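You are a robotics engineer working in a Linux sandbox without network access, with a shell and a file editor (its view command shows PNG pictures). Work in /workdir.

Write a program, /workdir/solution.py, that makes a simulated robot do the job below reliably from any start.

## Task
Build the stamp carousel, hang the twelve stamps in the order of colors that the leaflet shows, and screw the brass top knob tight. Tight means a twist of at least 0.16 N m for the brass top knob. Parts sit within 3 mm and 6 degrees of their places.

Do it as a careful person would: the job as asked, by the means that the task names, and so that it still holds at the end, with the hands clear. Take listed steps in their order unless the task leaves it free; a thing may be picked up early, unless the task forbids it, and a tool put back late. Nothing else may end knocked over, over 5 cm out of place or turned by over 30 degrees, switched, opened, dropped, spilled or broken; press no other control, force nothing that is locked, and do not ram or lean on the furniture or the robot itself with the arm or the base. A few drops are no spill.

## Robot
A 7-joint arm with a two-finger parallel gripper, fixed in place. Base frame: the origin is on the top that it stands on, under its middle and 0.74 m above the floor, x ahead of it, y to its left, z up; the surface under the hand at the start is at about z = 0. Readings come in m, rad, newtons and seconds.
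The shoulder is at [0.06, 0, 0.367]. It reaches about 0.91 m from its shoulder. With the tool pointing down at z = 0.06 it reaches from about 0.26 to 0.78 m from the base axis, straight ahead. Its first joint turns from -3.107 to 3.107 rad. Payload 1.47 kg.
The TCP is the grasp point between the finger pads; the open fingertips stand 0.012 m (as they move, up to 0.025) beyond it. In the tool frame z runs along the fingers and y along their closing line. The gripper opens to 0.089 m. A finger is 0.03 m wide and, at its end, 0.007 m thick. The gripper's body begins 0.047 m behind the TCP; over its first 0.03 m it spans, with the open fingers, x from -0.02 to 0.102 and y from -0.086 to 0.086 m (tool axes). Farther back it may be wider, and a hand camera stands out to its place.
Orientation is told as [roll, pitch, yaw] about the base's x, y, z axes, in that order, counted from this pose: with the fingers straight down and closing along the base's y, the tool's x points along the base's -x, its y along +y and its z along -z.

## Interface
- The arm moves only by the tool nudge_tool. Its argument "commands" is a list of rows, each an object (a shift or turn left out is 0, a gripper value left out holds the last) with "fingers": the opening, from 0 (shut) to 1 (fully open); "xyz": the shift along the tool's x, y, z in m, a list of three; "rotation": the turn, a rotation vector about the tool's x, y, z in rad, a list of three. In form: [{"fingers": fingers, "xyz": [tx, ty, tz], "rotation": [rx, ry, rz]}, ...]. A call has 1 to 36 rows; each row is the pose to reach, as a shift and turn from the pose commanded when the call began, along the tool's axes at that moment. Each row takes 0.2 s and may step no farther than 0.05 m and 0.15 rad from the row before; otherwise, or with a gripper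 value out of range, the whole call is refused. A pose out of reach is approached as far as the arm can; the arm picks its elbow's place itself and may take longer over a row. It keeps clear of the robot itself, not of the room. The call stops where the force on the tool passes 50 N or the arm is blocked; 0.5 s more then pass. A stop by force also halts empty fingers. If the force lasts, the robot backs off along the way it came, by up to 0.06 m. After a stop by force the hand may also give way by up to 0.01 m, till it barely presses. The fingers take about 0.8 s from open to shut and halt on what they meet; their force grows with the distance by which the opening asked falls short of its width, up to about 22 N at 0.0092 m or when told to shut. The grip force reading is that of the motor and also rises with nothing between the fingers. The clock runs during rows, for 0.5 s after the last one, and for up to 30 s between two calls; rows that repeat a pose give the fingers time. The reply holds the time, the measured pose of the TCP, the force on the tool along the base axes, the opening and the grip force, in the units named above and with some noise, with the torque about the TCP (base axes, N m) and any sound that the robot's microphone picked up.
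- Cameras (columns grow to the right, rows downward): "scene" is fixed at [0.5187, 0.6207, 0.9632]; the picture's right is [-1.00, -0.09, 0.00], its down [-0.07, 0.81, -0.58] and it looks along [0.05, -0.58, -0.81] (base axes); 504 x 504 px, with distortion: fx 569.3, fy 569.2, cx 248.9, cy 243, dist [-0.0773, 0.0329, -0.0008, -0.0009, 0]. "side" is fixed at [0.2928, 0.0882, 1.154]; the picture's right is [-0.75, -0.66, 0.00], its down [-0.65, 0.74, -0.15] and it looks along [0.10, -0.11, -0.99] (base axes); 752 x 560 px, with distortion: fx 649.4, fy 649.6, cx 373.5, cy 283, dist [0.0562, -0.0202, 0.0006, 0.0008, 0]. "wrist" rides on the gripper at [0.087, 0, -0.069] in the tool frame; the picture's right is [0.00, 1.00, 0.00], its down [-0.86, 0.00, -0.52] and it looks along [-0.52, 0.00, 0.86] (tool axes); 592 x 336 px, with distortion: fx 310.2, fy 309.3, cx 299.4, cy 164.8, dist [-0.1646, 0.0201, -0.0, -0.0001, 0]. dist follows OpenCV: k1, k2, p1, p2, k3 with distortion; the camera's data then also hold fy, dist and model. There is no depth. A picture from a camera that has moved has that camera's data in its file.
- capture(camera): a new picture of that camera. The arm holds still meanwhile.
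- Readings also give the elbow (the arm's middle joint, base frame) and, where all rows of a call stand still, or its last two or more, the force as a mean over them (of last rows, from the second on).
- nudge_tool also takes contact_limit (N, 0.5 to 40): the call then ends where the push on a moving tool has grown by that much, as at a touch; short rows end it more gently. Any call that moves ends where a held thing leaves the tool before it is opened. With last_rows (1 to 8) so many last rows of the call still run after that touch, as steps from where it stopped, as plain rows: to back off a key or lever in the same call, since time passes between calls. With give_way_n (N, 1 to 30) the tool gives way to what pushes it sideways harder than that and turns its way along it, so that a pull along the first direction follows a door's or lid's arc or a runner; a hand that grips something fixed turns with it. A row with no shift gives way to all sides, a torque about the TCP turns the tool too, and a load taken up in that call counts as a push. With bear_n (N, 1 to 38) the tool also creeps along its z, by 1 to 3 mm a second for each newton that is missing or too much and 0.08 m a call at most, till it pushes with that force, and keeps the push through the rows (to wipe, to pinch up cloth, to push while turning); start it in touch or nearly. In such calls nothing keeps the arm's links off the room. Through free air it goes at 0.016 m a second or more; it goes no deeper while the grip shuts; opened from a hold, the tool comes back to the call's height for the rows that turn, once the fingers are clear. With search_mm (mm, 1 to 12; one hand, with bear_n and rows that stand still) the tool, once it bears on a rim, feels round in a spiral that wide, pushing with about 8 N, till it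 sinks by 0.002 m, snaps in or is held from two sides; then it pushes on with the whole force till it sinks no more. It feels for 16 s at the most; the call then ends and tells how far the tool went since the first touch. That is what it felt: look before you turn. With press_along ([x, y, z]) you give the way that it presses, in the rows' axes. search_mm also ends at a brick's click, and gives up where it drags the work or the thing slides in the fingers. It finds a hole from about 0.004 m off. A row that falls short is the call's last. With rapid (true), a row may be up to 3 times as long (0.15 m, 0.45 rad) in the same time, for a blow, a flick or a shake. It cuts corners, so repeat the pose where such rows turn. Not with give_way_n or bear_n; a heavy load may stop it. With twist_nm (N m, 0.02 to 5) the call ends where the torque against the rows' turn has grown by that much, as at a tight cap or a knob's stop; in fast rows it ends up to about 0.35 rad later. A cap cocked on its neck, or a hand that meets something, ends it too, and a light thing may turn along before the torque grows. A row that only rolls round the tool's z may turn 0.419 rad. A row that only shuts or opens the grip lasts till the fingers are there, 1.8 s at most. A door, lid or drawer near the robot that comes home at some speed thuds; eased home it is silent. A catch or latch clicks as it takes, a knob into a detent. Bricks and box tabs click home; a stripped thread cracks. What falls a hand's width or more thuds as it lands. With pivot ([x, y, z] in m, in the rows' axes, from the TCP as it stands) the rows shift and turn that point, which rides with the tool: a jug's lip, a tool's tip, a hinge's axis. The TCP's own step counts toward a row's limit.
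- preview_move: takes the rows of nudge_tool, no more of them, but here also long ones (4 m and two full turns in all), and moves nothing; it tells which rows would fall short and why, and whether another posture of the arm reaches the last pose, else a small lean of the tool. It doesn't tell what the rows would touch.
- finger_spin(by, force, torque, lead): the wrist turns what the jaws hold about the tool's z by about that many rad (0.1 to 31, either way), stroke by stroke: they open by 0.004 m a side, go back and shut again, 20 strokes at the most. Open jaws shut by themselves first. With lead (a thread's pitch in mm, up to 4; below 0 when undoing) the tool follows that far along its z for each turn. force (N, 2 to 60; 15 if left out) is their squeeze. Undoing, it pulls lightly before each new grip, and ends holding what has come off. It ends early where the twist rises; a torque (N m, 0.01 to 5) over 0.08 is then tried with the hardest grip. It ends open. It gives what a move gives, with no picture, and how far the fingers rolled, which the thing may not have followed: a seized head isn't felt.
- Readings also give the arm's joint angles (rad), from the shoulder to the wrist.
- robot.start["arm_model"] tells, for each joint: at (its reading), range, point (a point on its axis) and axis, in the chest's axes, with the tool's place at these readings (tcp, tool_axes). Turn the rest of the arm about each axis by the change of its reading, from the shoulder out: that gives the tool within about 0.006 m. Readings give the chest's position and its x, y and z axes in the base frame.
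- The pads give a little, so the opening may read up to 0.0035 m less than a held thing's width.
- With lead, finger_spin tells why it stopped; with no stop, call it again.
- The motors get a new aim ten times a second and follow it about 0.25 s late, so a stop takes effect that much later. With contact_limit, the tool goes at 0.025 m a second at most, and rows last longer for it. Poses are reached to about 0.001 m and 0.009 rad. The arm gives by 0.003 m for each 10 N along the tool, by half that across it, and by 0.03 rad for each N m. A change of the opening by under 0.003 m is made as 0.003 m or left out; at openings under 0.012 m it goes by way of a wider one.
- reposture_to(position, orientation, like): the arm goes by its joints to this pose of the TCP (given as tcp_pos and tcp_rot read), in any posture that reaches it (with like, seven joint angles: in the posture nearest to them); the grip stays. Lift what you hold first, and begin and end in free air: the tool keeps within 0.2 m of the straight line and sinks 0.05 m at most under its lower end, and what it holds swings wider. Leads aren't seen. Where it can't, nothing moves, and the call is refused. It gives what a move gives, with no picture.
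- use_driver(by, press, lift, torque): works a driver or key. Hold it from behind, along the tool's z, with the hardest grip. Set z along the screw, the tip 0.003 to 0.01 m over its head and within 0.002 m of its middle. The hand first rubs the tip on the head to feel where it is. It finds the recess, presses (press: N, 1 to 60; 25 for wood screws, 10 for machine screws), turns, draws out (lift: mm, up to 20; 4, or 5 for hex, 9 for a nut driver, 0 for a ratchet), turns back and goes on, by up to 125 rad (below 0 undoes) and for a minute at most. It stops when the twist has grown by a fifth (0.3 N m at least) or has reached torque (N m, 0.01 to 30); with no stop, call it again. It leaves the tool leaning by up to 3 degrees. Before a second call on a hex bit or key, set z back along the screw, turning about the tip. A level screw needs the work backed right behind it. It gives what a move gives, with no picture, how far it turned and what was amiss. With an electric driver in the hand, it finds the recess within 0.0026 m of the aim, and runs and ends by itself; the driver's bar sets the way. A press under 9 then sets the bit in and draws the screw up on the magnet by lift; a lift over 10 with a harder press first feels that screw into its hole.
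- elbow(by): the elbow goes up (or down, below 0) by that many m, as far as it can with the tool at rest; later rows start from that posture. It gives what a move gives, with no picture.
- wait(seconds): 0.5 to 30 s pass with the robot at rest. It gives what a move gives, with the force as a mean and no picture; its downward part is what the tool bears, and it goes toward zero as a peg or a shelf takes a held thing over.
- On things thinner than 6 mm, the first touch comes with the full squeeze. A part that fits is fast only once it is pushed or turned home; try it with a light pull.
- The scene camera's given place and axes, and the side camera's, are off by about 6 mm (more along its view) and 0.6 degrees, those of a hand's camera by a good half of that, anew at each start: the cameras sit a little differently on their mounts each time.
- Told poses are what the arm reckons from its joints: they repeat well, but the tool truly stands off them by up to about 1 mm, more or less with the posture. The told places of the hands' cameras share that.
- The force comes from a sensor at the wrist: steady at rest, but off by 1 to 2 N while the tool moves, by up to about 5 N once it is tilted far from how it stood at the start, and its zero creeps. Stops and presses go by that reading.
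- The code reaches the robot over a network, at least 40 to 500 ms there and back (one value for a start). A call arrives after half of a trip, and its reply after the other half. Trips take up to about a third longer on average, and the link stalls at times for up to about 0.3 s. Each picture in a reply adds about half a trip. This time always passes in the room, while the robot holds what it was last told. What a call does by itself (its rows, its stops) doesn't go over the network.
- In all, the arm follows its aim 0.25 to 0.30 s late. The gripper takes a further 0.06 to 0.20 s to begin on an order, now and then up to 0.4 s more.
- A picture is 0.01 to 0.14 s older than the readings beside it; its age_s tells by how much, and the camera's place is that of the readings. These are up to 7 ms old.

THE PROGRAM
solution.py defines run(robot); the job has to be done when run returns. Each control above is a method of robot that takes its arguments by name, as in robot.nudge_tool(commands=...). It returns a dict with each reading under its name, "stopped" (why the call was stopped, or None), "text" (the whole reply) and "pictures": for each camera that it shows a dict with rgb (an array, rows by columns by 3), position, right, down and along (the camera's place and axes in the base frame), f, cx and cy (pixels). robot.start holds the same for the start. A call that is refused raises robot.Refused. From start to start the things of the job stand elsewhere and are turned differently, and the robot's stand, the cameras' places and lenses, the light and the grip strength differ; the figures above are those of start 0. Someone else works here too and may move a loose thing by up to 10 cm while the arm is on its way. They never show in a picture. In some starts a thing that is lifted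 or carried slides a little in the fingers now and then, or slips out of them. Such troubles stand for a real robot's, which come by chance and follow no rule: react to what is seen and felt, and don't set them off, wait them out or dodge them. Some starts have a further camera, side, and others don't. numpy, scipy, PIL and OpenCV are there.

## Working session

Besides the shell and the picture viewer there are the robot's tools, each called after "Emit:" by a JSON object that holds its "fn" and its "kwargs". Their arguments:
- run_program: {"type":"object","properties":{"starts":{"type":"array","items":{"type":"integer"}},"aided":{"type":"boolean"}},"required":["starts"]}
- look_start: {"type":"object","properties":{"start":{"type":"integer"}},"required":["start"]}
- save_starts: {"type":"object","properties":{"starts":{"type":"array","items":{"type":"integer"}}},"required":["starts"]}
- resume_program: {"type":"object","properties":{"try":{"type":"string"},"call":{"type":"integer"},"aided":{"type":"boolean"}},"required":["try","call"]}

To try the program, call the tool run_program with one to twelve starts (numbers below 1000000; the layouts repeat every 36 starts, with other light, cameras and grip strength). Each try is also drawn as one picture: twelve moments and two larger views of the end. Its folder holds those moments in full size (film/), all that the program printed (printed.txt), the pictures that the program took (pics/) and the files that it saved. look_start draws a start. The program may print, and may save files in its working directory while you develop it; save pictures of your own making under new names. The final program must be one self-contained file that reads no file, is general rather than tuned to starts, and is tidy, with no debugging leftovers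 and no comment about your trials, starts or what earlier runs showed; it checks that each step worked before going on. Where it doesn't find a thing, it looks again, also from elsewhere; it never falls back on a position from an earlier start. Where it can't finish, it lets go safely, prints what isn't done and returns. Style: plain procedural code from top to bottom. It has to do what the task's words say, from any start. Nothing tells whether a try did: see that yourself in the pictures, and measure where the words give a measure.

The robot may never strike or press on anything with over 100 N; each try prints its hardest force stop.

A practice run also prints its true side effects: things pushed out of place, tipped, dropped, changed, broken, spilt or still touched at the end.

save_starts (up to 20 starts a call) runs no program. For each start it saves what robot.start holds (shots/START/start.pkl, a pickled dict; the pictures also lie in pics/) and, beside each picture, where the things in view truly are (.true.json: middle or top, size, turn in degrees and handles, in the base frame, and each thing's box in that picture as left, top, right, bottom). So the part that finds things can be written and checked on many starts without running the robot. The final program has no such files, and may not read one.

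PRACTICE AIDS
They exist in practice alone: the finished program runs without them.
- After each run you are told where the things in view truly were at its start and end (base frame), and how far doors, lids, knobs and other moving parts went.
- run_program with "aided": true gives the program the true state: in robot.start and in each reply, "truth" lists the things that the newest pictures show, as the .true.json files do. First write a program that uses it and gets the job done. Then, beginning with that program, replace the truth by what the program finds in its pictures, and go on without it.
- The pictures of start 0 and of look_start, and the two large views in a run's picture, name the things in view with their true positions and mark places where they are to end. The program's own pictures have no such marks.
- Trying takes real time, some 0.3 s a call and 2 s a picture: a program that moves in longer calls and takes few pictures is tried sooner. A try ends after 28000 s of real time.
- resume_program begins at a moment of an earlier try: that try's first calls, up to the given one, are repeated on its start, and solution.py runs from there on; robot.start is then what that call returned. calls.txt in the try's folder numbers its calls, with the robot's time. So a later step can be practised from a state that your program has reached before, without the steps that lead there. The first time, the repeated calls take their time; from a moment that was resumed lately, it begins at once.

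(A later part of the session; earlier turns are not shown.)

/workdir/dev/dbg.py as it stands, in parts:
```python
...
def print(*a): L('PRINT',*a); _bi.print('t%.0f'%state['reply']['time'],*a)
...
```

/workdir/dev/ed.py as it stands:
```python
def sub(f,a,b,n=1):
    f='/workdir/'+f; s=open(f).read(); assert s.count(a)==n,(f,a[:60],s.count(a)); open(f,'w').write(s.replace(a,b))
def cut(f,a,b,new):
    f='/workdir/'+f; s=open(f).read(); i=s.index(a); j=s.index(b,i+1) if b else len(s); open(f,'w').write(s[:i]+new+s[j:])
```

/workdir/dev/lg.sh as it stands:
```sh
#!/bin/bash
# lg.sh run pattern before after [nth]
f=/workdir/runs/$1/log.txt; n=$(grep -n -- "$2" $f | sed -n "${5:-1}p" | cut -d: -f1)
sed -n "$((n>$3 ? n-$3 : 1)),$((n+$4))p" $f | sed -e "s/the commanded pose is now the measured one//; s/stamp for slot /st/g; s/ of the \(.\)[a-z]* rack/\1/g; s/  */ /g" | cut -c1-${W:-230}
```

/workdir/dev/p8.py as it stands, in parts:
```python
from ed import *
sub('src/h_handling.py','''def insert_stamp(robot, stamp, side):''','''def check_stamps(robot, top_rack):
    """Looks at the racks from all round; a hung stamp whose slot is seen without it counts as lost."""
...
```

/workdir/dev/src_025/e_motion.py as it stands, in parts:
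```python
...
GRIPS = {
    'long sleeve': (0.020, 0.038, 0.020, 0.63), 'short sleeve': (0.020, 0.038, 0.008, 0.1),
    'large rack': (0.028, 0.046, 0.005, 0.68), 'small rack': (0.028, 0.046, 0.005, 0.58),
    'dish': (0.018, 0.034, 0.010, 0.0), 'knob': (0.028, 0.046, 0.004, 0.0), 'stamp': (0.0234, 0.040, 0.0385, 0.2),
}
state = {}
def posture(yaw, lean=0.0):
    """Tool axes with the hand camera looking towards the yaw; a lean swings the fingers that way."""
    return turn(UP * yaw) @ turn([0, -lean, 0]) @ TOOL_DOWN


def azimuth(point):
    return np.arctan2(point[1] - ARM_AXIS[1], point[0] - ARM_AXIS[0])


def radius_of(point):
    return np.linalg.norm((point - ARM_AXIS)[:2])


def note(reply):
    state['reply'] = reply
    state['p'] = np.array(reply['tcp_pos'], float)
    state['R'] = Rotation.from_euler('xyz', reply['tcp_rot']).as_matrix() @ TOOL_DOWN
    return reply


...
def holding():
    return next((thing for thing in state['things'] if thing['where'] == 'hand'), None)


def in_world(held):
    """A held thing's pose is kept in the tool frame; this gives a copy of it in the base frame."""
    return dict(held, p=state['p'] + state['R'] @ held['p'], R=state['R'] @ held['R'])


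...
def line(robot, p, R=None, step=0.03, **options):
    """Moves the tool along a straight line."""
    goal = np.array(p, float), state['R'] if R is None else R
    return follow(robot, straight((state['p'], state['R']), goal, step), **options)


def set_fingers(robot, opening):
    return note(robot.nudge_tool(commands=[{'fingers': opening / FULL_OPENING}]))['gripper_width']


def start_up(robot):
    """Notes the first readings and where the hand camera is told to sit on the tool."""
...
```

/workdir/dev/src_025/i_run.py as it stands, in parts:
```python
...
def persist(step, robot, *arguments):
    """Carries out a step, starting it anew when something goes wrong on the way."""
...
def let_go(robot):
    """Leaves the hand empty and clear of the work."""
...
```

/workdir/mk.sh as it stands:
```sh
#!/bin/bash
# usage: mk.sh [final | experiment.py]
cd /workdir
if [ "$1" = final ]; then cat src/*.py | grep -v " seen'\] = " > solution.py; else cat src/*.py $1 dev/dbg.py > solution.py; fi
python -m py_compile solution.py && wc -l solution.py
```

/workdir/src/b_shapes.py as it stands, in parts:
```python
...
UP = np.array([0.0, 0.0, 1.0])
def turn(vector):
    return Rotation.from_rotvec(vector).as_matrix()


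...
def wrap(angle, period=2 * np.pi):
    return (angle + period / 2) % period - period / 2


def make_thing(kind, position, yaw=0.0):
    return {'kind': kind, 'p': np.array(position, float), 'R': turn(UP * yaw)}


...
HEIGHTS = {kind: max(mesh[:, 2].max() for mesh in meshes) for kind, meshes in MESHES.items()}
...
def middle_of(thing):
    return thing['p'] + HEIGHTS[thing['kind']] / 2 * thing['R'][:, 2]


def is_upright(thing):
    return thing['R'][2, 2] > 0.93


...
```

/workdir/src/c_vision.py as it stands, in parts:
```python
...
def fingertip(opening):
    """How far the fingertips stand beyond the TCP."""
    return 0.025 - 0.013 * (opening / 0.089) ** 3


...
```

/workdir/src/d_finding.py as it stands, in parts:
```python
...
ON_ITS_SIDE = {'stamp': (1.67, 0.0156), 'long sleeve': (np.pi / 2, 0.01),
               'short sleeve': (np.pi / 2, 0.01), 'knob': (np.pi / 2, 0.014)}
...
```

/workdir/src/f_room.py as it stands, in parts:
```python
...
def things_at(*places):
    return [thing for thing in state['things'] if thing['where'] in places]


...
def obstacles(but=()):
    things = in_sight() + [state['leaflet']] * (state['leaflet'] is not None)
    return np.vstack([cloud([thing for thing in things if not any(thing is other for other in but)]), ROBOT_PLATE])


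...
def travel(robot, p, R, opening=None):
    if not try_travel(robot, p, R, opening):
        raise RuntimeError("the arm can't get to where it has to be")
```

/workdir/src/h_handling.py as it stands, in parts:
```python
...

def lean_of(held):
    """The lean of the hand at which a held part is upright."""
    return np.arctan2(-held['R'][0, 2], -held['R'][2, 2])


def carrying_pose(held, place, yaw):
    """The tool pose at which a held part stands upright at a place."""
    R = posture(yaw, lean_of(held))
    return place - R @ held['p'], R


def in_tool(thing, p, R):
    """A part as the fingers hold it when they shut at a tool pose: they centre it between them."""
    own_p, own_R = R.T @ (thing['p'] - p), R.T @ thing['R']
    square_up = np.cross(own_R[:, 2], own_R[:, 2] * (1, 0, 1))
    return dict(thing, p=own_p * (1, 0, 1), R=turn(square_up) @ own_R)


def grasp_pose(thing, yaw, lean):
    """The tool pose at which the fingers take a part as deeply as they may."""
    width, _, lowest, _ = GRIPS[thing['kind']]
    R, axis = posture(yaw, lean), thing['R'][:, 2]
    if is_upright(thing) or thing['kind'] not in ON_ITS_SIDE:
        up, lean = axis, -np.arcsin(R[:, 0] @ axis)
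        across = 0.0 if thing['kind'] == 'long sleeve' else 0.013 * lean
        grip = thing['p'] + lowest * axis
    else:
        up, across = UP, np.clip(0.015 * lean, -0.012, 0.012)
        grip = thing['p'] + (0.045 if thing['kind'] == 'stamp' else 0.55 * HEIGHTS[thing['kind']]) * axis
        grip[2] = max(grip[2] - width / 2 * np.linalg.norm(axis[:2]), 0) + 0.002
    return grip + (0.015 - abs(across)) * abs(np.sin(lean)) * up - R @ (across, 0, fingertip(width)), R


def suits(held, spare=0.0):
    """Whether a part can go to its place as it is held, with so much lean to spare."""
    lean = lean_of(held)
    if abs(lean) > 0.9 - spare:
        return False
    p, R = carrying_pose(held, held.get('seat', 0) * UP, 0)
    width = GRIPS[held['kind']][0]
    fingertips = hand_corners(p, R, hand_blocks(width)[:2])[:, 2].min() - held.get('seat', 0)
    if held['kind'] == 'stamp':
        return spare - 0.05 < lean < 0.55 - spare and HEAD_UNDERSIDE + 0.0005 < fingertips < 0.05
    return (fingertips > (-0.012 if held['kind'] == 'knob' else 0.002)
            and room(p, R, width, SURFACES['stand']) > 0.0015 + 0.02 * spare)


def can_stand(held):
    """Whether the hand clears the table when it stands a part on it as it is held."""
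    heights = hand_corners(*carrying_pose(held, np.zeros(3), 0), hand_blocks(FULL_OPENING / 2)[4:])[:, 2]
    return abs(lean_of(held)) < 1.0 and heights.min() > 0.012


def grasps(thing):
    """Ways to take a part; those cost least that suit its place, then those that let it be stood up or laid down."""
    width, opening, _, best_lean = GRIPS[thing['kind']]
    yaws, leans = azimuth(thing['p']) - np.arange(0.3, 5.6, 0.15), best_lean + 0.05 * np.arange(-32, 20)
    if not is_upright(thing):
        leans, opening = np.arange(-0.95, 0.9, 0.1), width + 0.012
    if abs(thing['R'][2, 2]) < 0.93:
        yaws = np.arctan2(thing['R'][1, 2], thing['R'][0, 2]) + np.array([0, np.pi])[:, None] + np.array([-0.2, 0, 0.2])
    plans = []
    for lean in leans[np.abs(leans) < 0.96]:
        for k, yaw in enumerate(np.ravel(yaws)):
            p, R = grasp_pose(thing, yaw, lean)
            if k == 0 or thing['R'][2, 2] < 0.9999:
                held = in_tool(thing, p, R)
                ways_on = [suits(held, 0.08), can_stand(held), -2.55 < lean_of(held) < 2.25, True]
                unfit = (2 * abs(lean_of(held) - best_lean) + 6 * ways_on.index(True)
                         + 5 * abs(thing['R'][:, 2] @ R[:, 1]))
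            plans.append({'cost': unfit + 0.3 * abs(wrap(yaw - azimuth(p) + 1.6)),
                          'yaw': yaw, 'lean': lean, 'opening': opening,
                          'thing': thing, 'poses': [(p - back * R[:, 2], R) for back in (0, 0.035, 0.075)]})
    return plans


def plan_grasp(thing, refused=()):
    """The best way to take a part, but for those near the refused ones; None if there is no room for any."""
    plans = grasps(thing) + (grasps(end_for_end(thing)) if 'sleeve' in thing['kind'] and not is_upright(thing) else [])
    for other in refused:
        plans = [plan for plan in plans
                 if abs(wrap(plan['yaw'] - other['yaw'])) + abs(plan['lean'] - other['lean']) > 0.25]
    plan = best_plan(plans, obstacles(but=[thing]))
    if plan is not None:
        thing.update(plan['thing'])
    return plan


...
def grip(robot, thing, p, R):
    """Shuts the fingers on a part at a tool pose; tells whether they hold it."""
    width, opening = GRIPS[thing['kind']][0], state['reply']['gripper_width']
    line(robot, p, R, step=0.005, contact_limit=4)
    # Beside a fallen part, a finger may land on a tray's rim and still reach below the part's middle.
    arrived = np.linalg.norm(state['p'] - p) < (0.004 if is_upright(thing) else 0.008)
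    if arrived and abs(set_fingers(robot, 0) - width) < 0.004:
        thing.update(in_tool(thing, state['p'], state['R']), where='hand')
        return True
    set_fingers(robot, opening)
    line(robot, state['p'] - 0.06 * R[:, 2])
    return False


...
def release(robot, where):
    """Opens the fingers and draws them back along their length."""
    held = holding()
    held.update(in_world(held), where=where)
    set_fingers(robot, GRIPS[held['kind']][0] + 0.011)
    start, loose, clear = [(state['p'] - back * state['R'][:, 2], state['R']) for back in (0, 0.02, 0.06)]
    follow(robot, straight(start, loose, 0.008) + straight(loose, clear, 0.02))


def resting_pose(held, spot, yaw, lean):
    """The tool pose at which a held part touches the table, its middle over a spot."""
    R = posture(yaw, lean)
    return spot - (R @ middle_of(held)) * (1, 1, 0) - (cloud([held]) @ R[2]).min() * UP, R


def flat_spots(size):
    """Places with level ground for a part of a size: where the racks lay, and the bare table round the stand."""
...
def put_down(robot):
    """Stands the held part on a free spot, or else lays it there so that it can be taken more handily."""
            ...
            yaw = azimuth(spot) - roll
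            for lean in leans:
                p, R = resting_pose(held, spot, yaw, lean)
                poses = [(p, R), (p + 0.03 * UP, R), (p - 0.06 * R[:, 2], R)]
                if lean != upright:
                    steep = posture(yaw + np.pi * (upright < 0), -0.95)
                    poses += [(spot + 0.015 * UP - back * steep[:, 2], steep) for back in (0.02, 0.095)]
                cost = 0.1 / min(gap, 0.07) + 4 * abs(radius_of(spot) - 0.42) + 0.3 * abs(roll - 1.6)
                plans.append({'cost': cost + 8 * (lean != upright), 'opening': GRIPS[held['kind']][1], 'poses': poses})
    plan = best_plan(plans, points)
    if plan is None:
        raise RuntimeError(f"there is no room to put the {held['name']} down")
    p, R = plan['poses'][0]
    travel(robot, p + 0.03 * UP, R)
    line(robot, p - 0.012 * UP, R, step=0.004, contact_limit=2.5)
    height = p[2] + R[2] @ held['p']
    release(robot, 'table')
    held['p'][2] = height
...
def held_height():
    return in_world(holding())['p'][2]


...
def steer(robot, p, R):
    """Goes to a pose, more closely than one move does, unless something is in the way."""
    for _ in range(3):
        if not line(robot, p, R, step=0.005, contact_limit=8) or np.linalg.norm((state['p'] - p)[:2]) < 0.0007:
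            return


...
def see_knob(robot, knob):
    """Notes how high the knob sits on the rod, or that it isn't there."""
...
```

```bash
cd /workdir/dev && python - <<'E'
from ed import *
cut('src/h_handling.py',"def lean_of(","def carrying_pose(",'''def is_by_its_ends(held):
    return abs(held['R'][1, 2]) > 0.7


def width_of(thing, R):
    """The width of a part along the closing line of a hand with these axes."""
    return HEIGHTS[thing['kind']] if abs(thing['R'][:, 2] @ R[:, 1]) > 0.7 else GRIPS[thing['kind']][0]


def lean_of(held):
    """The lean of the hand at which a held part is upright; half a turn if there is none."""
    return np.pi if is_by_its_ends(held) else np.arctan2(-held['R'][0, 2], -held['R'][2, 2])


''')
cut('src/h_handling.py',"def in_tool(","def suits(",'''def in_tool(thing, p, R):
    """A part as the fingers hold it when they shut at a tool pose: they centre it and square it up between them."""
    held = dict(thing, R=R.T @ thing['R'])
    axis = held['R'][:, 2]
    held['R'] = turn(np.cross(axis, axis * ((0, 1, 0) if is_by_its_ends(held) else (1, 0, 1)))) @ held['R']
    held['p'] = (R.T @ (middle_of(thing) - p)) * (1, 0, 1) - HEIGHTS[thing['kind']] / 2 * held['R'][:, 2]
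    return held


def grasp_pose(thing, yaw, lean):
    """The tool pose at which the fingers take a part as deeply as they may."""
    diameter, _, lowest, _ = GRIPS[thing['kind']]
    R, axis = posture(yaw, lean), thing['R'][:, 2]
    width = width_of(thing, R)
    if is_upright(thing) or thing['kind'] not in ON_ITS_SIDE:
        up, lean = axis, -np.arcsin(R[:, 0] @ axis)
        across = 0.0 if thing['kind'] == 'long sleeve' else 0.013 * lean
        grip = thing['p'] + lowest * axis
    else:
        up, across = UP, np.clip(0.015 * lean, -0.012, 0.012)
        share = 0.5 if width != diameter else 0.81 if thing['kind'] == 'stamp' else 0.55
        grip = thing['p'] + share * HEIGHTS[thing['kind']] * axis
        grip[2] = max(grip[2] - diameter / 2 * np.linalg.norm(axis[:2]), 0) + 0.002
    return grip + (0.015 - abs(across)) * abs(np.sin(lean)) * up - R @ (across, 0, fingertip(width)), R


''')
cut('src/h_handling.py',"def grasps(","def plan_grasp(",'''def grasps(thing):
    """Ways to take a part; those cost least that suit its place, then those that let it be stood up or laid down."""
    _, opening, _, best_lean = GRIPS[thing['kind']]
    yaws, leans = azimuth(thing['p']) - np.arange(0.3, 5.6, 0.15), best_lean + 0.05 * np.arange(-32, 20)
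    if not is_upright(thing):
        leans = np.arange(-0.95, 0.9, 0.1)
    if abs(thing['R'][2, 2]) < 0.93:
        quarters = np.arange(0, 4, 1 if thing['kind'] in ON_ITS_SIDE else 2) * np.pi / 2
        yaws = np.arctan2(thing['R'][1, 2], thing['R'][0, 2]) + quarters[:, None] + np.array([-0.2, 0, 0.2])
    plans = []
    for lean in leans[np.abs(leans) < 0.96]:
        for k, yaw in enumerate(np.ravel(yaws)):
            p, R = grasp_pose(thing, yaw, lean)
            if k == 0 or thing['R'][2, 2] < 0.9999:
                held = in_tool(thing, p, R)
                ways_on = [suits(held, 0.08), can_stand(held), -2.55 < lean_of(held) < 2.25, True]
                unfit = (2 * abs(lean_of(held) - best_lean) + 6 * ways_on.index(True)
                         + 5 * np.linalg.norm(R @ held['R'][:, 2] - thing['R'][:, 2]))
            plans.append({'cost': unfit + 0.3 * abs(wrap(yaw - azimuth(p) + 1.6)), 'yaw': yaw, 'lean': lean,
                          'opening': opening if is_upright(thing) else width_of(thing, R) + 0.012,
                          'thing': thing, 'poses': [(p - back * R[:, 2], R) for back in (0, 0.035, 0.075)]})
    return plans


''')
sub('src/h_handling.py',"width, opening = GRIPS[thing['kind']][0], state['reply']['gripper_width']\n    line(","width, opening = width_of(thing, R), state['reply']['gripper_width']\n    line(")
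sub('src/h_handling.py',"""    set_fingers(robot, GRIPS[held['kind']][0] + 0.011)
    start, loose""","""    set_fingers(robot, width_of(held, state['R']) + 0.011)
    start, loose""")
sub('src/h_handling.py',"""                plans.append({'cost': cost + 8 * (lean != upright), 'opening': GRIPS[held['kind']][1], 'poses': poses})
""","""                plans.append({'cost': cost + 8 * (lean != upright), 'poses': poses,
                              'opening': width_of(held, np.eye(3)) + 0.018})
""")
E
time python t54.py "knob,short sleeve,stamp,long sleeve" 6
```

```text
[(('knob', 'ok', 0), 36), (('knob', 'ok', 1), 36), (('long sleeve', 'ok', 0), 36), (('long sleeve', 'ok', 1), 36), (('short sleeve', 'ok', 0), 36), (('short sleeve', 'ok', 1), 36), (('stamp', 'ok', 0), 35), (('stamp', 'ok', 1), 36), (('stamp', 'there is n', 0), 1)]
stamp ok 019_start104 10400 (0.34, 0.132) st0.20/0.20 up st0.20/0.20 up st0.20/0.20 up st-0.05/3.14 laid-0.00
stamp there is no room to take  019_start107 10702 (0.28, 0.095) st0.20/0.20 up st0.20/0.20 up
real	5m8.299s
user	9m45.373s
sys	0m1.211s
```

```bash
cd /workdir && cat > dev/e27.py <<'E'

# ---- experiment: parts tipped over on purpose, taken by their ends first
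import random as _random
_CAP=200
_MORE=['fetch','part_in_the_way']
_grasps0=grasps; _ends=[False]
def grasps(thing):
    plans=_grasps0(thing)
    only=[q for q in plans if width_of(q['thing'],q['poses'][0][1])!=GRIPS[thing['kind']][0]]
    return only if _ends[0] and only else plans
_lift0=lift
def lift(robot):
    _ends[0]=False; print('GRIP',holding()['name'][:12],'ends' if is_by_its_ends(holding()) else round(lean_of(holding()),2)); _lift0(robot)
def _tip(robot,t,rnd):
    persist(fetch,robot,t)
    spots=[s for s in flat_spots(0.03) if 0.35<radius_of(s)<0.6 and np.linalg.norm((obstacles()-s)[:,:2],axis=1).min()>0.07]
    s=rnd.choice(spots); yaw=azimuth(s)-rnd.uniform(0.8,2.4)
    lean=-0.95; p,R=resting_pose(t,s,yaw,lean)
    travel(robot,p+0.012*UP,R); release(robot,'lost')
def run(robot):
    start_up(robot); persist(get_ready,robot)
    rnd=_random.Random(int(state['stand']['p'][0]*1e3))
    for kind,seat in (('stamp',None),('long sleeve',0.022),('short sleeve',0.072),('knob',0.2235)):
        t=max((t for t in things_at('table') if t['kind']==kind),key=lambda t:radius_of(t['p']))
        if seat: t['seat']=seat
        try:
            _tip(robot,t,rnd); _ends[0]=True
            if kind=='stamp': persist(fetch,robot,t); put_down(robot)
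            elif kind=='knob':
                persist(thread,robot,t); print('THREADED',held_height(),lean_of(t))
                t.update(in_world(t),where='stand'); set_fingers(robot,0.042)
                steer(robot,*grasp_pose(make_thing('knob',[*state['stand']['p'][:2],t['p'][2]]),np.arctan2(state['R'][1,1],state['R'][0,1])-np.pi/2,0))
                note(robot.finger_spin(by=12,force=15,torque=0.24,lead=1.25)); line(robot,state['p']+0.05*UP); see_knob(robot,t); print('KNOB',t['where'],t['p'][2])
            else: persist(mount,robot,t)
            print('OK',kind)
        except Exception as e: print('FAILED',kind,e); let_go(robot)
E
./mk.sh dev/e27.py
```

```text
2054 solution.py
```

Emit:
{"fn": "run_program", "kwargs": {"starts": [23,2,8,13], "aided": true}}

```text
start 23: the program ran to its end; ended at 671 s after 269 calls; force stops 0; side effects: none; picture: runs/029_start23/film.png
truly, at the start (base frame, m): carousel stand middle [0.503, 0.117, 0.115], turned -138.0 degrees; long sleeve middle [0.274, 0.009, 0.029], turned -135.0 degrees; large stamp rack middle [0.78, 0.312, 0.014], turned -139.0 degrees; red stamp middle [0.267, -0.173, 0.032], turned -135.0 degrees; orange stamp middle [0.355, -0.173, 0.032], turned -135.0 degrees; yellow stamp middle [0.311, -0.041, 0.032], turned -135.0 degrees; green stamp middle [0.399, -0.041, 0.032], turned -135.0 degrees; teal stamp middle [0.223, -0.129, 0.032], turned -135.0 degrees; blue stamp middle [0.443, -0.085, 0.032], turned -135.0 degrees; purple stamp middle [0.311, -0.129, 0.032], turned -135.0 degrees; pink stamp middle [0.311, -0.216, 0.032], turned -135.0 degrees; long sleeve middle [0.217, -0.047, 0.029], turned -135.0 degrees; small stamp rack middle [0.592, 0.311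, 0.014], turned -139.0 degrees; black stamp middle [0.399, -0.129, 0.032], turned -135.0 degrees; white stamp middle [0.267, -0.085, 0.032], turned -135.0 degrees; brown stamp middle [0.355, -0.085, 0.032], turned -135.0 degrees
truly, at the end (base frame, m): carousel stand middle [0.449, 0.138, 0.115], turned -139.0 degrees; long sleeve middle [0.449, 0.138, 0.047], turned -159.0 degrees; large stamp rack middle [0.78, 0.312, 0.014], turned -139.0 degrees; red stamp middle [0.267, -0.173, 0.032], turned -135.0 degrees; orange stamp middle [0.355, -0.173, 0.032], turned -135.0 degrees; yellow stamp middle [0.311, -0.041, 0.032], turned -135.0 degrees; green stamp middle [0.399, -0.041, 0.032], turned -135.0 degrees; teal stamp middle [0.223, -0.129, 0.032], turned -135.0 degrees; blue stamp middle [0.367, 0.275, 0.028], turned -63.0 degrees; purple stamp middle [0.311, -0.129, 0.032], turned -135.0 degrees; pink stamp middle [0.311, -0.216, 0.032], turned -135.0 degrees; long sleeve middle [0.217, -0.047, 0.029], turned -135.0 degrees; small stamp rack middle [0.592, 0.311, 0.014], turned -139.0 degrees; black stamp middle [0.399, -0.129, 0.032], turned -135.0 degrees; white stamp middle [0.267, -0.085, 0.032], turned -135.0 degrees; brown stamp middle [0.355, -0.085, 0.032], turned -135.0 degrees
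t131 GRIP stamp for sl 0.19
t171 GRIP stamp for sl ends
t196 GRIP stamp for sl 0.84
t219 GRIP stamp for sl 0.2
t229 OK stamp
t238 GRIP long sleeve 0.63
t289 GRIP long sleeve ends
t314 GRIP long sleeve 1.42
t335 GRIP long sleeve 0.72
t378 OK long sleeve
t388 GRIP short sleeve 0.6
t441 GRIP short sleeve ends
t449 ['heard: thud']
t449 Trying again: the short sleeve slipped out of the fingers.
t557 GRIP short sleeve -0.92
t580 GRIP short sleeve 0.6
t626 OK short sleeve
t636 GRIP knob -0.45
t645 FAILED knob the arm was stopped on its way: stopped in row 27: the arm was blocked; the commanded pose is now the measured one

start 2: the program ran to its end; ended at 307 s after 107 calls; force stops 0; side effects: none; picture: runs/029_start2/film.png
truly, at the start (base frame, m): carousel stand middle [0.314, -0.335, 0.115], turned -174.0 degrees; long sleeve middle [0.1, -0.237, 0.029], turned -180.0 degrees; large stamp rack middle [0.675, -0.392, 0.014], turned -180.0 degrees; red stamp middle [-0.033, -0.361, 0.032], turned -180.0 degrees; orange stamp middle [0.029, -0.423, 0.032], turned -180.0 degrees; yellow stamp middle [0.091, -0.299, 0.032], turned -180.0 degrees; green stamp middle [0.153, -0.361, 0.032], turned -180.0 degrees; teal stamp middle [-0.033, -0.299, 0.032], turned -180.0 degrees; blue stamp middle [0.153, -0.423, 0.032], turned -180.0 degrees; purple stamp middle [0.029, -0.361, 0.032], turned -180.0 degrees; pink stamp middle [-0.033, -0.423, 0.032], turned -180.0 degrees; long sleeve middle [0.02, -0.237, 0.029], turned -180.0 degrees; small stamp rack middle [0.532, -0.27, 0.014], turned -180.0 degrees; black stamp middle [0.091, -0.423, 0.032], turned -180.0 degrees; white stamp middle [0.029, -0.299, 0.032], turned -180.0 degrees; brown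 stamp middle [0.091, -0.361, 0.032], turned -180.0 degrees
truly, at the end (base frame, m): carousel stand middle [0.287, -0.39, 0.115], turned -166.0 degrees; long sleeve middle [0.239, -0.182, 0.025], turned -168.0 degrees; large stamp rack middle [0.675, -0.392, 0.014], turned -180.0 degrees; red stamp middle [-0.033, -0.361, 0.032], turned 180.0 degrees; orange stamp middle [0.029, -0.423, 0.032], turned 180.0 degrees; yellow stamp middle [0.091, -0.299, 0.032], turned 180.0 degrees; green stamp middle [0.153, -0.361, 0.032], turned 180.0 degrees; teal stamp middle [-0.033, -0.299, 0.032], turned 180.0 degrees; blue stamp middle [0.366, -0.188, 0.028], turned -134.0 degrees; purple stamp middle [0.029, -0.361, 0.032], turned 180.0 degrees; pink stamp middle [-0.033, -0.423, 0.032], turned 180.0 degrees; long sleeve middle [0.02, -0.237, 0.029], turned 180.0 degrees; small stamp rack middle [0.532, -0.27, 0.014], turned -180.0 degrees; black stamp middle [0.091, -0.423, 0.032], turned 180.0 degrees; white stamp middle [0.029, -0.299, 0.032], turned 180.0 degrees; brown stamp middle [0.091, -0.361, 0.032], turned 180.0 degrees
t122 GRIP stamp for sl 0.2
t159 GRIP stamp for sl ends
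t181 GRIP stamp for sl 0.63
t201 GRIP stamp for sl 0.2
t211 OK stamp
t219 GRIP long sleeve 0.59
t221 FAILED long sleeve Cannot choose from an empty sequence
t251 GRIP short sleeve 0.6
t253 FAILED short sleeve Cannot choose from an empty sequence
t283 GRIP knob -0.06
t285 FAILED knob Cannot choose from an empty sequence

start 8: the program ran to its end; ended at 246 s after 74 calls; force stops 1, the hardest at 68 N; side effects: none; picture: runs/029_start8/film.png
truly, at the start (base frame, m): carousel stand middle [0.4, 0.026, 0.115], turned -153.0 degrees; long sleeve middle [0.203, -0.062, 0.029], turned -135.0 degrees; large stamp rack middle [0.675, 0.251, 0.014], turned -130.0 degrees; red stamp middle [0.197, -0.243, 0.032], turned -135.0 degrees; orange stamp middle [0.284, -0.243, 0.032], turned -135.0 degrees; yellow stamp middle [0.24, -0.112, 0.032], turned -135.0 degrees; green stamp middle [0.328, -0.112, 0.032], turned -135.0 degrees; teal stamp middle [0.153, -0.199, 0.032], turned -135.0 degrees; blue stamp middle [0.372, -0.156, 0.032], turned -135.0 degrees; purple stamp middle [0.24, -0.199, 0.032], turned -135.0 degrees; pink stamp middle [0.24, -0.287, 0.032], turned -135.0 degrees; long sleeve middle [0.146, -0.118, 0.029], turned -135.0 degrees; small stamp rack middle [0.49, 0.22, 0.014], turned -130.0 degrees; black stamp middle [0.328, -0.199, 0.032], turned -135.0 degrees; white stamp middle [0.197, -0.156, 0.032], turned -135.0 degrees; brown stamp middle [0.284, -0.156, 0.032], turned -135.0 degrees
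truly, at the end (base frame, m): carousel stand middle [0.4, 0.026, 0.115], turned -153.0 degrees; long sleeve middle [0.579, -0.092, 0.025], turned -118.0 degrees; large stamp rack middle [0.675, 0.251, 0.014], turned -130.0 degrees; red stamp middle [0.197, -0.243, 0.032], turned -135.0 degrees; orange stamp middle [0.284, -0.243, 0.032], turned -135.0 degrees; yellow stamp middle [0.241, -0.112, 0.032], turned -135.0 degrees; green stamp middle [0.328, -0.112, 0.032], turned -135.0 degrees; teal stamp middle [0.153, -0.199, 0.032], turned -135.0 degrees; blue stamp middle [0.291, 0.214, 0.028], turned -97.0 degrees; purple stamp middle [0.241, -0.199, 0.032], turned -135.0 degrees; pink stamp middle [0.24, -0.287, 0.032], turned -135.0 degrees; long sleeve middle [0.146, -0.118, 0.029], turned -135.0 degrees; small stamp rack middle [0.49, 0.22, 0.014], turned -130.0 degrees; black stamp middle [0.328, -0.199, 0.032], turned -135.0 degrees; white stamp middle [0.197, -0.156, 0.032], turned -135.0 degrees; brown stamp middle [0.284, -0.156, 0.032], turned -135.0 degrees
t109 GRIP stamp for sl 0.2
t117 FAILED stamp the arm was stopped on its way: stopped in row 26: the arm was blocked; the commanded pose is now the measured one
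t147 GRIP long sleeve 0.57
t154 FAILED long sleeve the arm was stopped on its way: stopped in row 23: the force on the tool passed its limit at 68 N (the readings are from after the stop); the commanded pose is now the measured one
t190 GRIP short sleeve 0.6
t192 FAILED short sleeve Cannot choose from an empty sequence
t223 GRIP knob -0.0
t225 FAILED knob Cannot choose from an empty sequence

start 13: the program ran to its end; ended at 367 s after 99 calls; force stops 1, the hardest at 62 N; side effects: none; picture: runs/029_start13/film.png
truly, at the start (base frame, m): carousel stand middle [0.544, 0.06, 0.115], turned -141.0 degrees; long sleeve middle [0.309, -0.026, 0.029], turned -135.0 degrees; large stamp rack middle [0.825, 0.262, 0.014], turned -133.0 degrees; red stamp middle [0.303, -0.208, 0.032], turned -135.0 degrees; orange stamp middle [0.39, -0.208, 0.032], turned -135.0 degrees; yellow stamp middle [0.346, -0.076, 0.032], turned -135.0 degrees; green stamp middle [0.434, -0.076, 0.032], turned -135.0 degrees; teal stamp middle [0.259, -0.164, 0.032], turned -135.0 degrees; blue stamp middle [0.478, -0.12, 0.032], turned -135.0 degrees; purple stamp middle [0.346, -0.164, 0.032], turned -135.0 degrees; pink stamp middle [0.346, -0.252, 0.032], turned -135.0 degrees; long sleeve middle [0.252, -0.083, 0.029], turned -135.0 degrees; small stamp rack middle [0.638, 0.24, 0.014], turned -133.0 degrees; black stamp middle [0.434, -0.164, 0.032], turned -135.0 degrees; white stamp middle [0.303, -0.12, 0.032], turned -135.0 degrees; brown stamp middle [0.39, -0.12, 0.032], turned -135.0 degrees
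truly, at the end (base frame, m): carousel stand middle [0.544, 0.06, 0.115], turned -141.0 degrees; long sleeve middle [0.348, 0.151, 0.025], turned -115.0 degrees; large stamp rack middle [0.825, 0.262, 0.014], turned -133.0 degrees; red stamp middle [0.303, -0.208, 0.032], turned -135.0 degrees; orange stamp middle [0.39, -0.208, 0.032], turned -135.0 degrees; yellow stamp middle [0.346, -0.076, 0.032], turned -135.0 degrees; green stamp middle [0.434, -0.076, 0.032], turned -135.0 degrees; teal stamp middle [0.259, -0.164, 0.032], turned -135.0 degrees; blue stamp middle [0.431, 0.248, 0.028], turned -101.0 degrees; purple stamp middle [0.346, -0.164, 0.032], turned -135.0 degrees; pink stamp middle [0.346, -0.252, 0.032], turned -135.0 degrees; long sleeve middle [0.252, -0.083, 0.029], turned -135.0 degrees; small stamp rack middle [0.638, 0.24, 0.014], turned -133.0 degrees; black stamp middle [0.434, -0.164, 0.032], turned -135.0 degrees; white stamp middle [0.303, -0.12, 0.032], turned -135.0 degrees; brown stamp middle [0.39, -0.12, 0.032], turned -135.0 degrees
t111 GRIP stamp for sl 0.2
t118 FAILED stamp the arm was stopped on its way: stopped in row 11: the arm was blocked (hand on something outside); the commanded pose is now the measured one
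t155 GRIP long sleeve 0.63
t163 FAILED long sleeve the arm was stopped on its way: stopped in row 16: the arm was blocked (hand on something outside); the commanded pose is now the measured one
t197 GRIP short sleeve 0.6
t206 FAILED short sleeve the arm was stopped on its way: stopped in row 26: the force on the tool passed its limit at 62 N (the readings are from after the stop); the commanded pose is now the measured one
t248 GRIP knob -0.45
t297 GRIP knob -0.0
t311 THREADED 0.22289942214519162 -0.003000013499969625
t366 KNOB stand 0.22063932432006106
t366 OK knob
```

```bash
cd /workdir; for s in 8 13 23; do grep -n -B3 "arm was blocked\|passed its limit" runs/029_start$s/log.txt | grep -v PRINT | cut -c1-230 | grep -v "^--" | grep "blocked\|limit\|pick True"; done; echo; W=200 bash dev/lg.sh 029_start23 'GRIP short sleeve ends' 12 45 1
```

```text
53-<< pick True
54:   [35] nudge26 t117 [0.368, 0.2111, 0.0779] [0.0, 0.94, -1.0] F [0.1, -2.7, 0.2] w 0.0237 q [0.1, 0.6, 0.1, 2.3, 1.0, 1.1, -2.8] the forearm leant on something, up to 82 N stops so far: 1 stopped in row 26: the arm was blocked
76-<< pick True
45-<< pick True
72-<< pick True
95-<< pick True
438-<< pick True

 [164] nudge10 t425 [0.6238, 0.0908, 0.1603] [-0.0, -0.06, 3.05] F [-0.3, -0.1, -0.1] w 0.0888 q [0.1, 0.6, 0.0, 1.7, 0.0, 0.9, 0.2]
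 [165] picture v040 wrist 
 [166] nudge25 t431 [0.5546, 0.1032, 0.2049] [0.0, -0.06, -0.23] F [0.0, -0.3, -0.3] w 0.0888 q [-0.3, 0.3, 0.6, 2.1, -0.3, 0.7, -2.5]
 [167] picture v041 wrist 
<<<< hunt 1 stray seen: short sleeve@[0.5995 0.2812 0.014 ] 0.6662 2 stray seen: short sleeve@[0.6069 0.1035 0.0138] 0.6603 short sleeve@[0.5953 0.0778 0.0099] 0.8112 [ 0.3175 0.9481 -0.0154]
>>>> plan_grasp short sleeve@[0.5953 0.0778 0.0099]
<<<< plan_grasp {'cost': 24.493, 'yaw': 5.96, 'lean': 0.05, 'opening': 0.038, 'room': 0.033}
 [168] nudge5 t435 [0.5953, 0.0908, 0.1021] [0.0, -0.05, -0.33] F [0.0, 0.0, 0.0] w 0.0376 q [-0.2, 0.6, 0.4, 2.0, -0.5, 0.6, -2.3]
 [169] picture v042 wrist 
 [170] nudge16 t440 [0.5995, 0.0899, 0.0274] [0.0, -0.05, -0.32] F [0.3, -0.1, 0.0] w 0.0376 q [-0.2, 0.8, 0.3, 1.9, -0.5, 0.5, -2.3]
 [171] nudge1 t441 [0.5996, 0.0898, 0.0276] [-0.0, -0.04, -0.32] F [0.4, -0.2, 0.4] w 0.0252 q [-0.2, 0.8, 0.3, 1.9, -0.5, 0.5, -2.3]
>>>> lift
PRINT GRIP short sleeve ends
 [172] nudge6 t443 [0.5989, 0.0898, 0.0926] [-0.0, -0.05, -0.32] F [0.1, 0.0, 0.0] w 0.0252 q [-0.2, 0.6, 0.4, 1.9, -0.5, 0.6, -2.3]
<<<< lift part seen: 0.8773 [0.0002 0.0005 0. ]
<<< pick True
>>> put_down
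 [173] nudge24 t449 [0.3755, 0.1695, 0.1243] [-0.14, -0.45, -0.82] F [0.8, 0.7, 0.2] w 0.0 q [-0.0, 0.2, 0.7, 2.5, -0.9, 0.8, -0.9] heard: thud stopped in row 19: the held thing left the tool; 
PRINT Trying again: the short sleeve slipped out of the fingers.
 [174] nudge1 t450 [0.3752, 0.1694, 0.1244] [-0.14, -0.45, -0.82] F [0.5, 0.7, -0.1] w 0.034 q [-0.0, 0.2, 0.7, 2.5, -0.9, 0.8, -0.9]
 [175] nudge5 t452 [0.3672, 0.1861, 0.1596] [-0.14, -0.45, -0.82] F [0.5, 0.4, -0.1] w 0.034 q [-0.0, 0.1, 0.8, 2.5, -0.7, 0.9, -1.0]
> is_on_its_seat short sleeve@[0.3688 0.1546 0.1095]
< is_on_its_seat False
> thread short sleeve@[0.3688 0.1546 0.1095]
>> fetch short sleeve@[0.3688 0.1546 0.1095]
>>> pick short sleeve@[0.3688 0.1546 0.1095]
>>>> hunt short sleeve@[0.3688 0.1546 0.1095]
>>>>> restore_posture [0.3197 0.2041 0.2341]
 [176] nudge2 t454 [0.3675, 0.1863, 0.1908] [-0.13, -0.45, -0.82] F [0.8, 0.9, 0.0] w 0.034 q [-0.0, -0.0, 0.8, 2.5, -0.6, 0.9, -1.1]
 [177] elbow0 t455 [0.3675, 0.1865, 0.1905] [-0.14, -0.45, -0.82] F [0.2, 0.6, 0.2] w 0.034 q [-0.0, -0.0, 0.8, 2.5, -0.6, 0.9, -1.1] out of reach, approached as far as the arm can: row 1
 [178] repos0 t456 [0.3675, 0.1864, 0.1905] [-0.14, -0.45, -0.82] F [0.4, 0.7, 0.0] w 0.034 q [-0.0, -0.0, 0.8, 2.5, -0.6, 0.9, -1.1]
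 [179] nudge6 t458 [0.3194, 0.2051, 0.2346] [0.01, -0.06, -0.63] F [0.0, 0.0, -0.1] w 0.0888 q [0.2, -0.4, 0.5, 2.7, 0.2, 0.8, -2.0]
 [180] picture v043 wrist 
 [181] nudge12 t462 [0.4096, 0.2262, 0.233] [0.0, -0.07, -2.03] F [-0.3, -0.2, 0.0] w 0.0888 q [-0.0, -0.0, 0.6, 2.3, -0.0, 0.9, -0.5]
 [182] picture v044 wrist 
 [183] nudge5 t467 [0.4585, 0.218, 0.1601] [-0.0, -0.06, -2.03] F [-0.3, -0.1, -0.1] w 0.0888 q [-0.1, 0.3, 0.6, 2.2, -0.3, 0.7, -0.4]
 [184] picture v045 wrist 
 [185] nudge12 t470 [0.4292, 0.2088, 0.1602] [0.0, -0.05, -0.64] F [-0.1, 0.0, 0.0] w 0.0888 q [-0.3, 0.2, 0.8, 2.4, -0.4, 0.6, -1.7]
 [186] picture v046 wrist 
>>>>> restore_posture [0.2657 0.0449 0.1337]
 [187] nudge2 t474 [0.4287, 0.2089, 0.1977] [0.0, -0.05, -0.64] F [0.3, 0.1, 0.1] w 0.0888 q [-0.3, 0.1, 0.9, 2.4, -0.2, 0.7, -1.9]
 [188] elbow0 t475 [0.4287, 0.2089, 0.1976] [0.0, -0.05, -0.64] F [0.0, 0.2, -0.1] w 0.0888 q [-0.3, 0.1, 0.9, 2.4, -0.2, 0.7, -1.9] out of reach, approached as far as the arm can: row 1
 [189] repos0 t477 [0.4288, 0.2088, 0.1975] [0.0, -0.05, -0.64] F [-0.1, 0.1, -0.1] w 0.0888 q [0.4, 0.0, 0.2, 2.4, -0.1, 0.7, -1.9]
<<<<< restore_posture 1 stray seen: short sleeve@[0.4465 0.1827 0.014 ] 0.5594
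 [190] nudge11 t480 [0.2649, 0.0447, 0.1343] [0.0, -0.56, -1.38] F [0.0, 0.5, 0.0] w 0.0888 q [0.3, -0.3, 0.4, 3.0, -0.6, 0.7, -0.6]
 [191] picture v047 wrist 
 [192] nudge19 t485 [0.3068, -0.0537, 0.1625] [-0.0, -0.06, 2.68] F [-0.1, -0.2, -0.1] w 0.0888 q [-0.2, -0.4, -0.1, 2.9, -0.0, 0.6, 0.2]
 [193] picture v048 wrist 
 [194] nudge13 t490 [0.6189, 0.2222, 0.2332] [0.0, -0.06, -2.19] F [0.2, -0.5, 0.1] w 0.0888 q [0.2, 0.6, 0.2, 1.5, -0.2, 1.1, -0.5]
 [195] picture v049 wrist 
 [196] nudge12 t494 [0.5266, 0.214, 0.2341] [0.0, -0.06, -0.8] F [0.0, -0.1, -0.1] w 0.0888 q [-0.0, 0.3, 0.5, 2.0, -0.2, 0.9, -1.7]
 [197] picture v050 wrist 
 [198] nudge6 t499 [0.6548, 0.1513, 0.1591] [-0.0, -0.05, -0.88] F [0.2, -0.1, -0.1] w 0.0888 q [-0.0, 0.7, 0.3, 1.6, -0.3, 0.9, -1.8]
 [199] picture v051 wrist 
 [200] nudge12 t503 [0.6852, 0.1539, 0.16] [0.0, -0.06, -2.29] F [-0.1, 0.1, -0.2] w 0.0888 q [0.2, 0.8, 0.1, 1.3, -0.1, 1.1, -0.5]
 [201] picture v052 wrist 
 [202] nudge6 t506 [0.5915, 0.2776, 0.1599] [0.0, -0.05, -2.91] F [-0.1, -0.1, -0.3] w 0.0888 q [0.5, 0.7, 0.0, 1.6, -0.0, 0.9, 0.3]
 [203] picture v053 wrist 
```

```bash
cd /workdir && ls && ls src dev runs && wc -l src/*.py && cat mk.sh
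```

```text
__pycache__
dev
mk.sh
pics
runs
shots
solution.py
src
start0
tools.py
view
dev:
base.py
cal0.pkl
cal11.pkl
dbg.py
e1.py
e2.py
e20.py
e21.py
e22.py
e23.py
e24.py
e25.py
e26.py
e27.py
e3.py
e4.py
e5.py
ed.py
fing.py
heads.npy
held.pkl
ih.py
lf11.pkl
lg.sh
lt.py
margins.py
names.py
p1.py
p2.py
p3.py
p4.py
p5.py
p6.py
p7.py
p8.py
ps.py
seg.py
shape.py
show.py
src_015
src_016
src_018
src_019
src_021
src_025
src_prewrap
t1.py
t10.py
t11.py
t12.py
t13.py
t14.py
t15.py
t16.py
t2.py
t20.py
t21.py
t22.py
t23.py
t24.py
t25.py
t26.py
t27.py
t28.py
t29.py
t3.py
t30.py
t31.py
t32.py
t33.py
t34.py
t35.py
t36.py
t37.py
t38.py
t39.py
t4.py
t40.py
t41.py
t42.py
t43.py
t44.py
t45.py
t46.py
t47.py
t48.py
t49.py
t5.py
t50.py
t51.py
t52.py
t53.py
t54.py
t55.py
t6.py
t7.py
t8.py
t9.py
v.py
wrap.py

runs:
003_start0
004_start0
005_start0
006_start0
007_start0
008_start0
009_start5
010_start0
011_start0
011_start1
011_start11
011_start12
011_start13
011_start18
011_start2
011_start20
011_start34
011_start4
011_start5
011_start8
012_start0
012_start1
012_start13
012_start2
013_start0
013_start1
013_start10
013_start13
013_start3
013_start4
013_start6
013_start7
014_start0
014_start1
014_start11
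014_start12
014_start13
014_start18
014_start2
014_start3
014_start4
014_start5
014_start7
014_start8
015_start0
015_start1
015_start11
015_start12
015_start13
015_start2
015_start24
015_start3
015_start4
015_start5
015_start7
015_start8
016_start45
016_start50
016_start51
016_start52
016_start53
016_start55
016_start57
016_start58
016_start59
016_start61
016_start62
016_start63
017_start1
017_start28
017_start29
017_start30
017_start31
017_start32
017_start33
017_start35
017_start45
017_start50
017_start55
017_start62
018_start12
018_start2
018_start20
018_start30
018_start32
018_start34
018_start4
018_start53
018_start63
018_start8
019_start100
019_start101
019_start102
019_start103
019_start104
019_start105
019_start106
019_start107
019_start108
019_start109
019_start110
019_start111
020_start0
020_start1
021_start13
021_start15
021_start17
021_start21
021_start23
021_start26
021_start3
021_start5
021_start7
021_start9
022_start23
023_start110
023_start17
023_start23
023_start28
023_start45
023_start59
024_start17
025_start12
025_start13
025_start17
025_start22
025_start23
025_start28
025_start4
025_start6
026_start13
026_start2
026_start23
026_start30
026_start35
026_start8
027_start13
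027_start2
027_start23
027_start30
027_start35
027_start8
028_start23
029_start13
029_start2
029_start23
029_start8

src:
a_head.py
b_shapes.py
c_vision.py
d_finding.py
e_motion.py
f_room.py
g_looking.py
h_handling.py
i_run.py
    5 src/a_head.py
  114 src/b_shapes.py
  380 src/c_vision.py
  161 src/d_finding.py
  149 src/e_motion.py
  197 src/f_room.py
  269 src/g_looking.py
  616 src/h_handling.py
   68 src/i_run.py
 1959 total
#!/bin/bash
# usage: mk.sh [final | experiment.py]
cd /workdir
if [ "$1" = final ]; then cat src/*.py | grep -v " seen'\] = " > solution.py; else cat src/*.py $1 dev/dbg.py > solution.py; fi
python -m py_compile solution.py && wc -l solution.py
```

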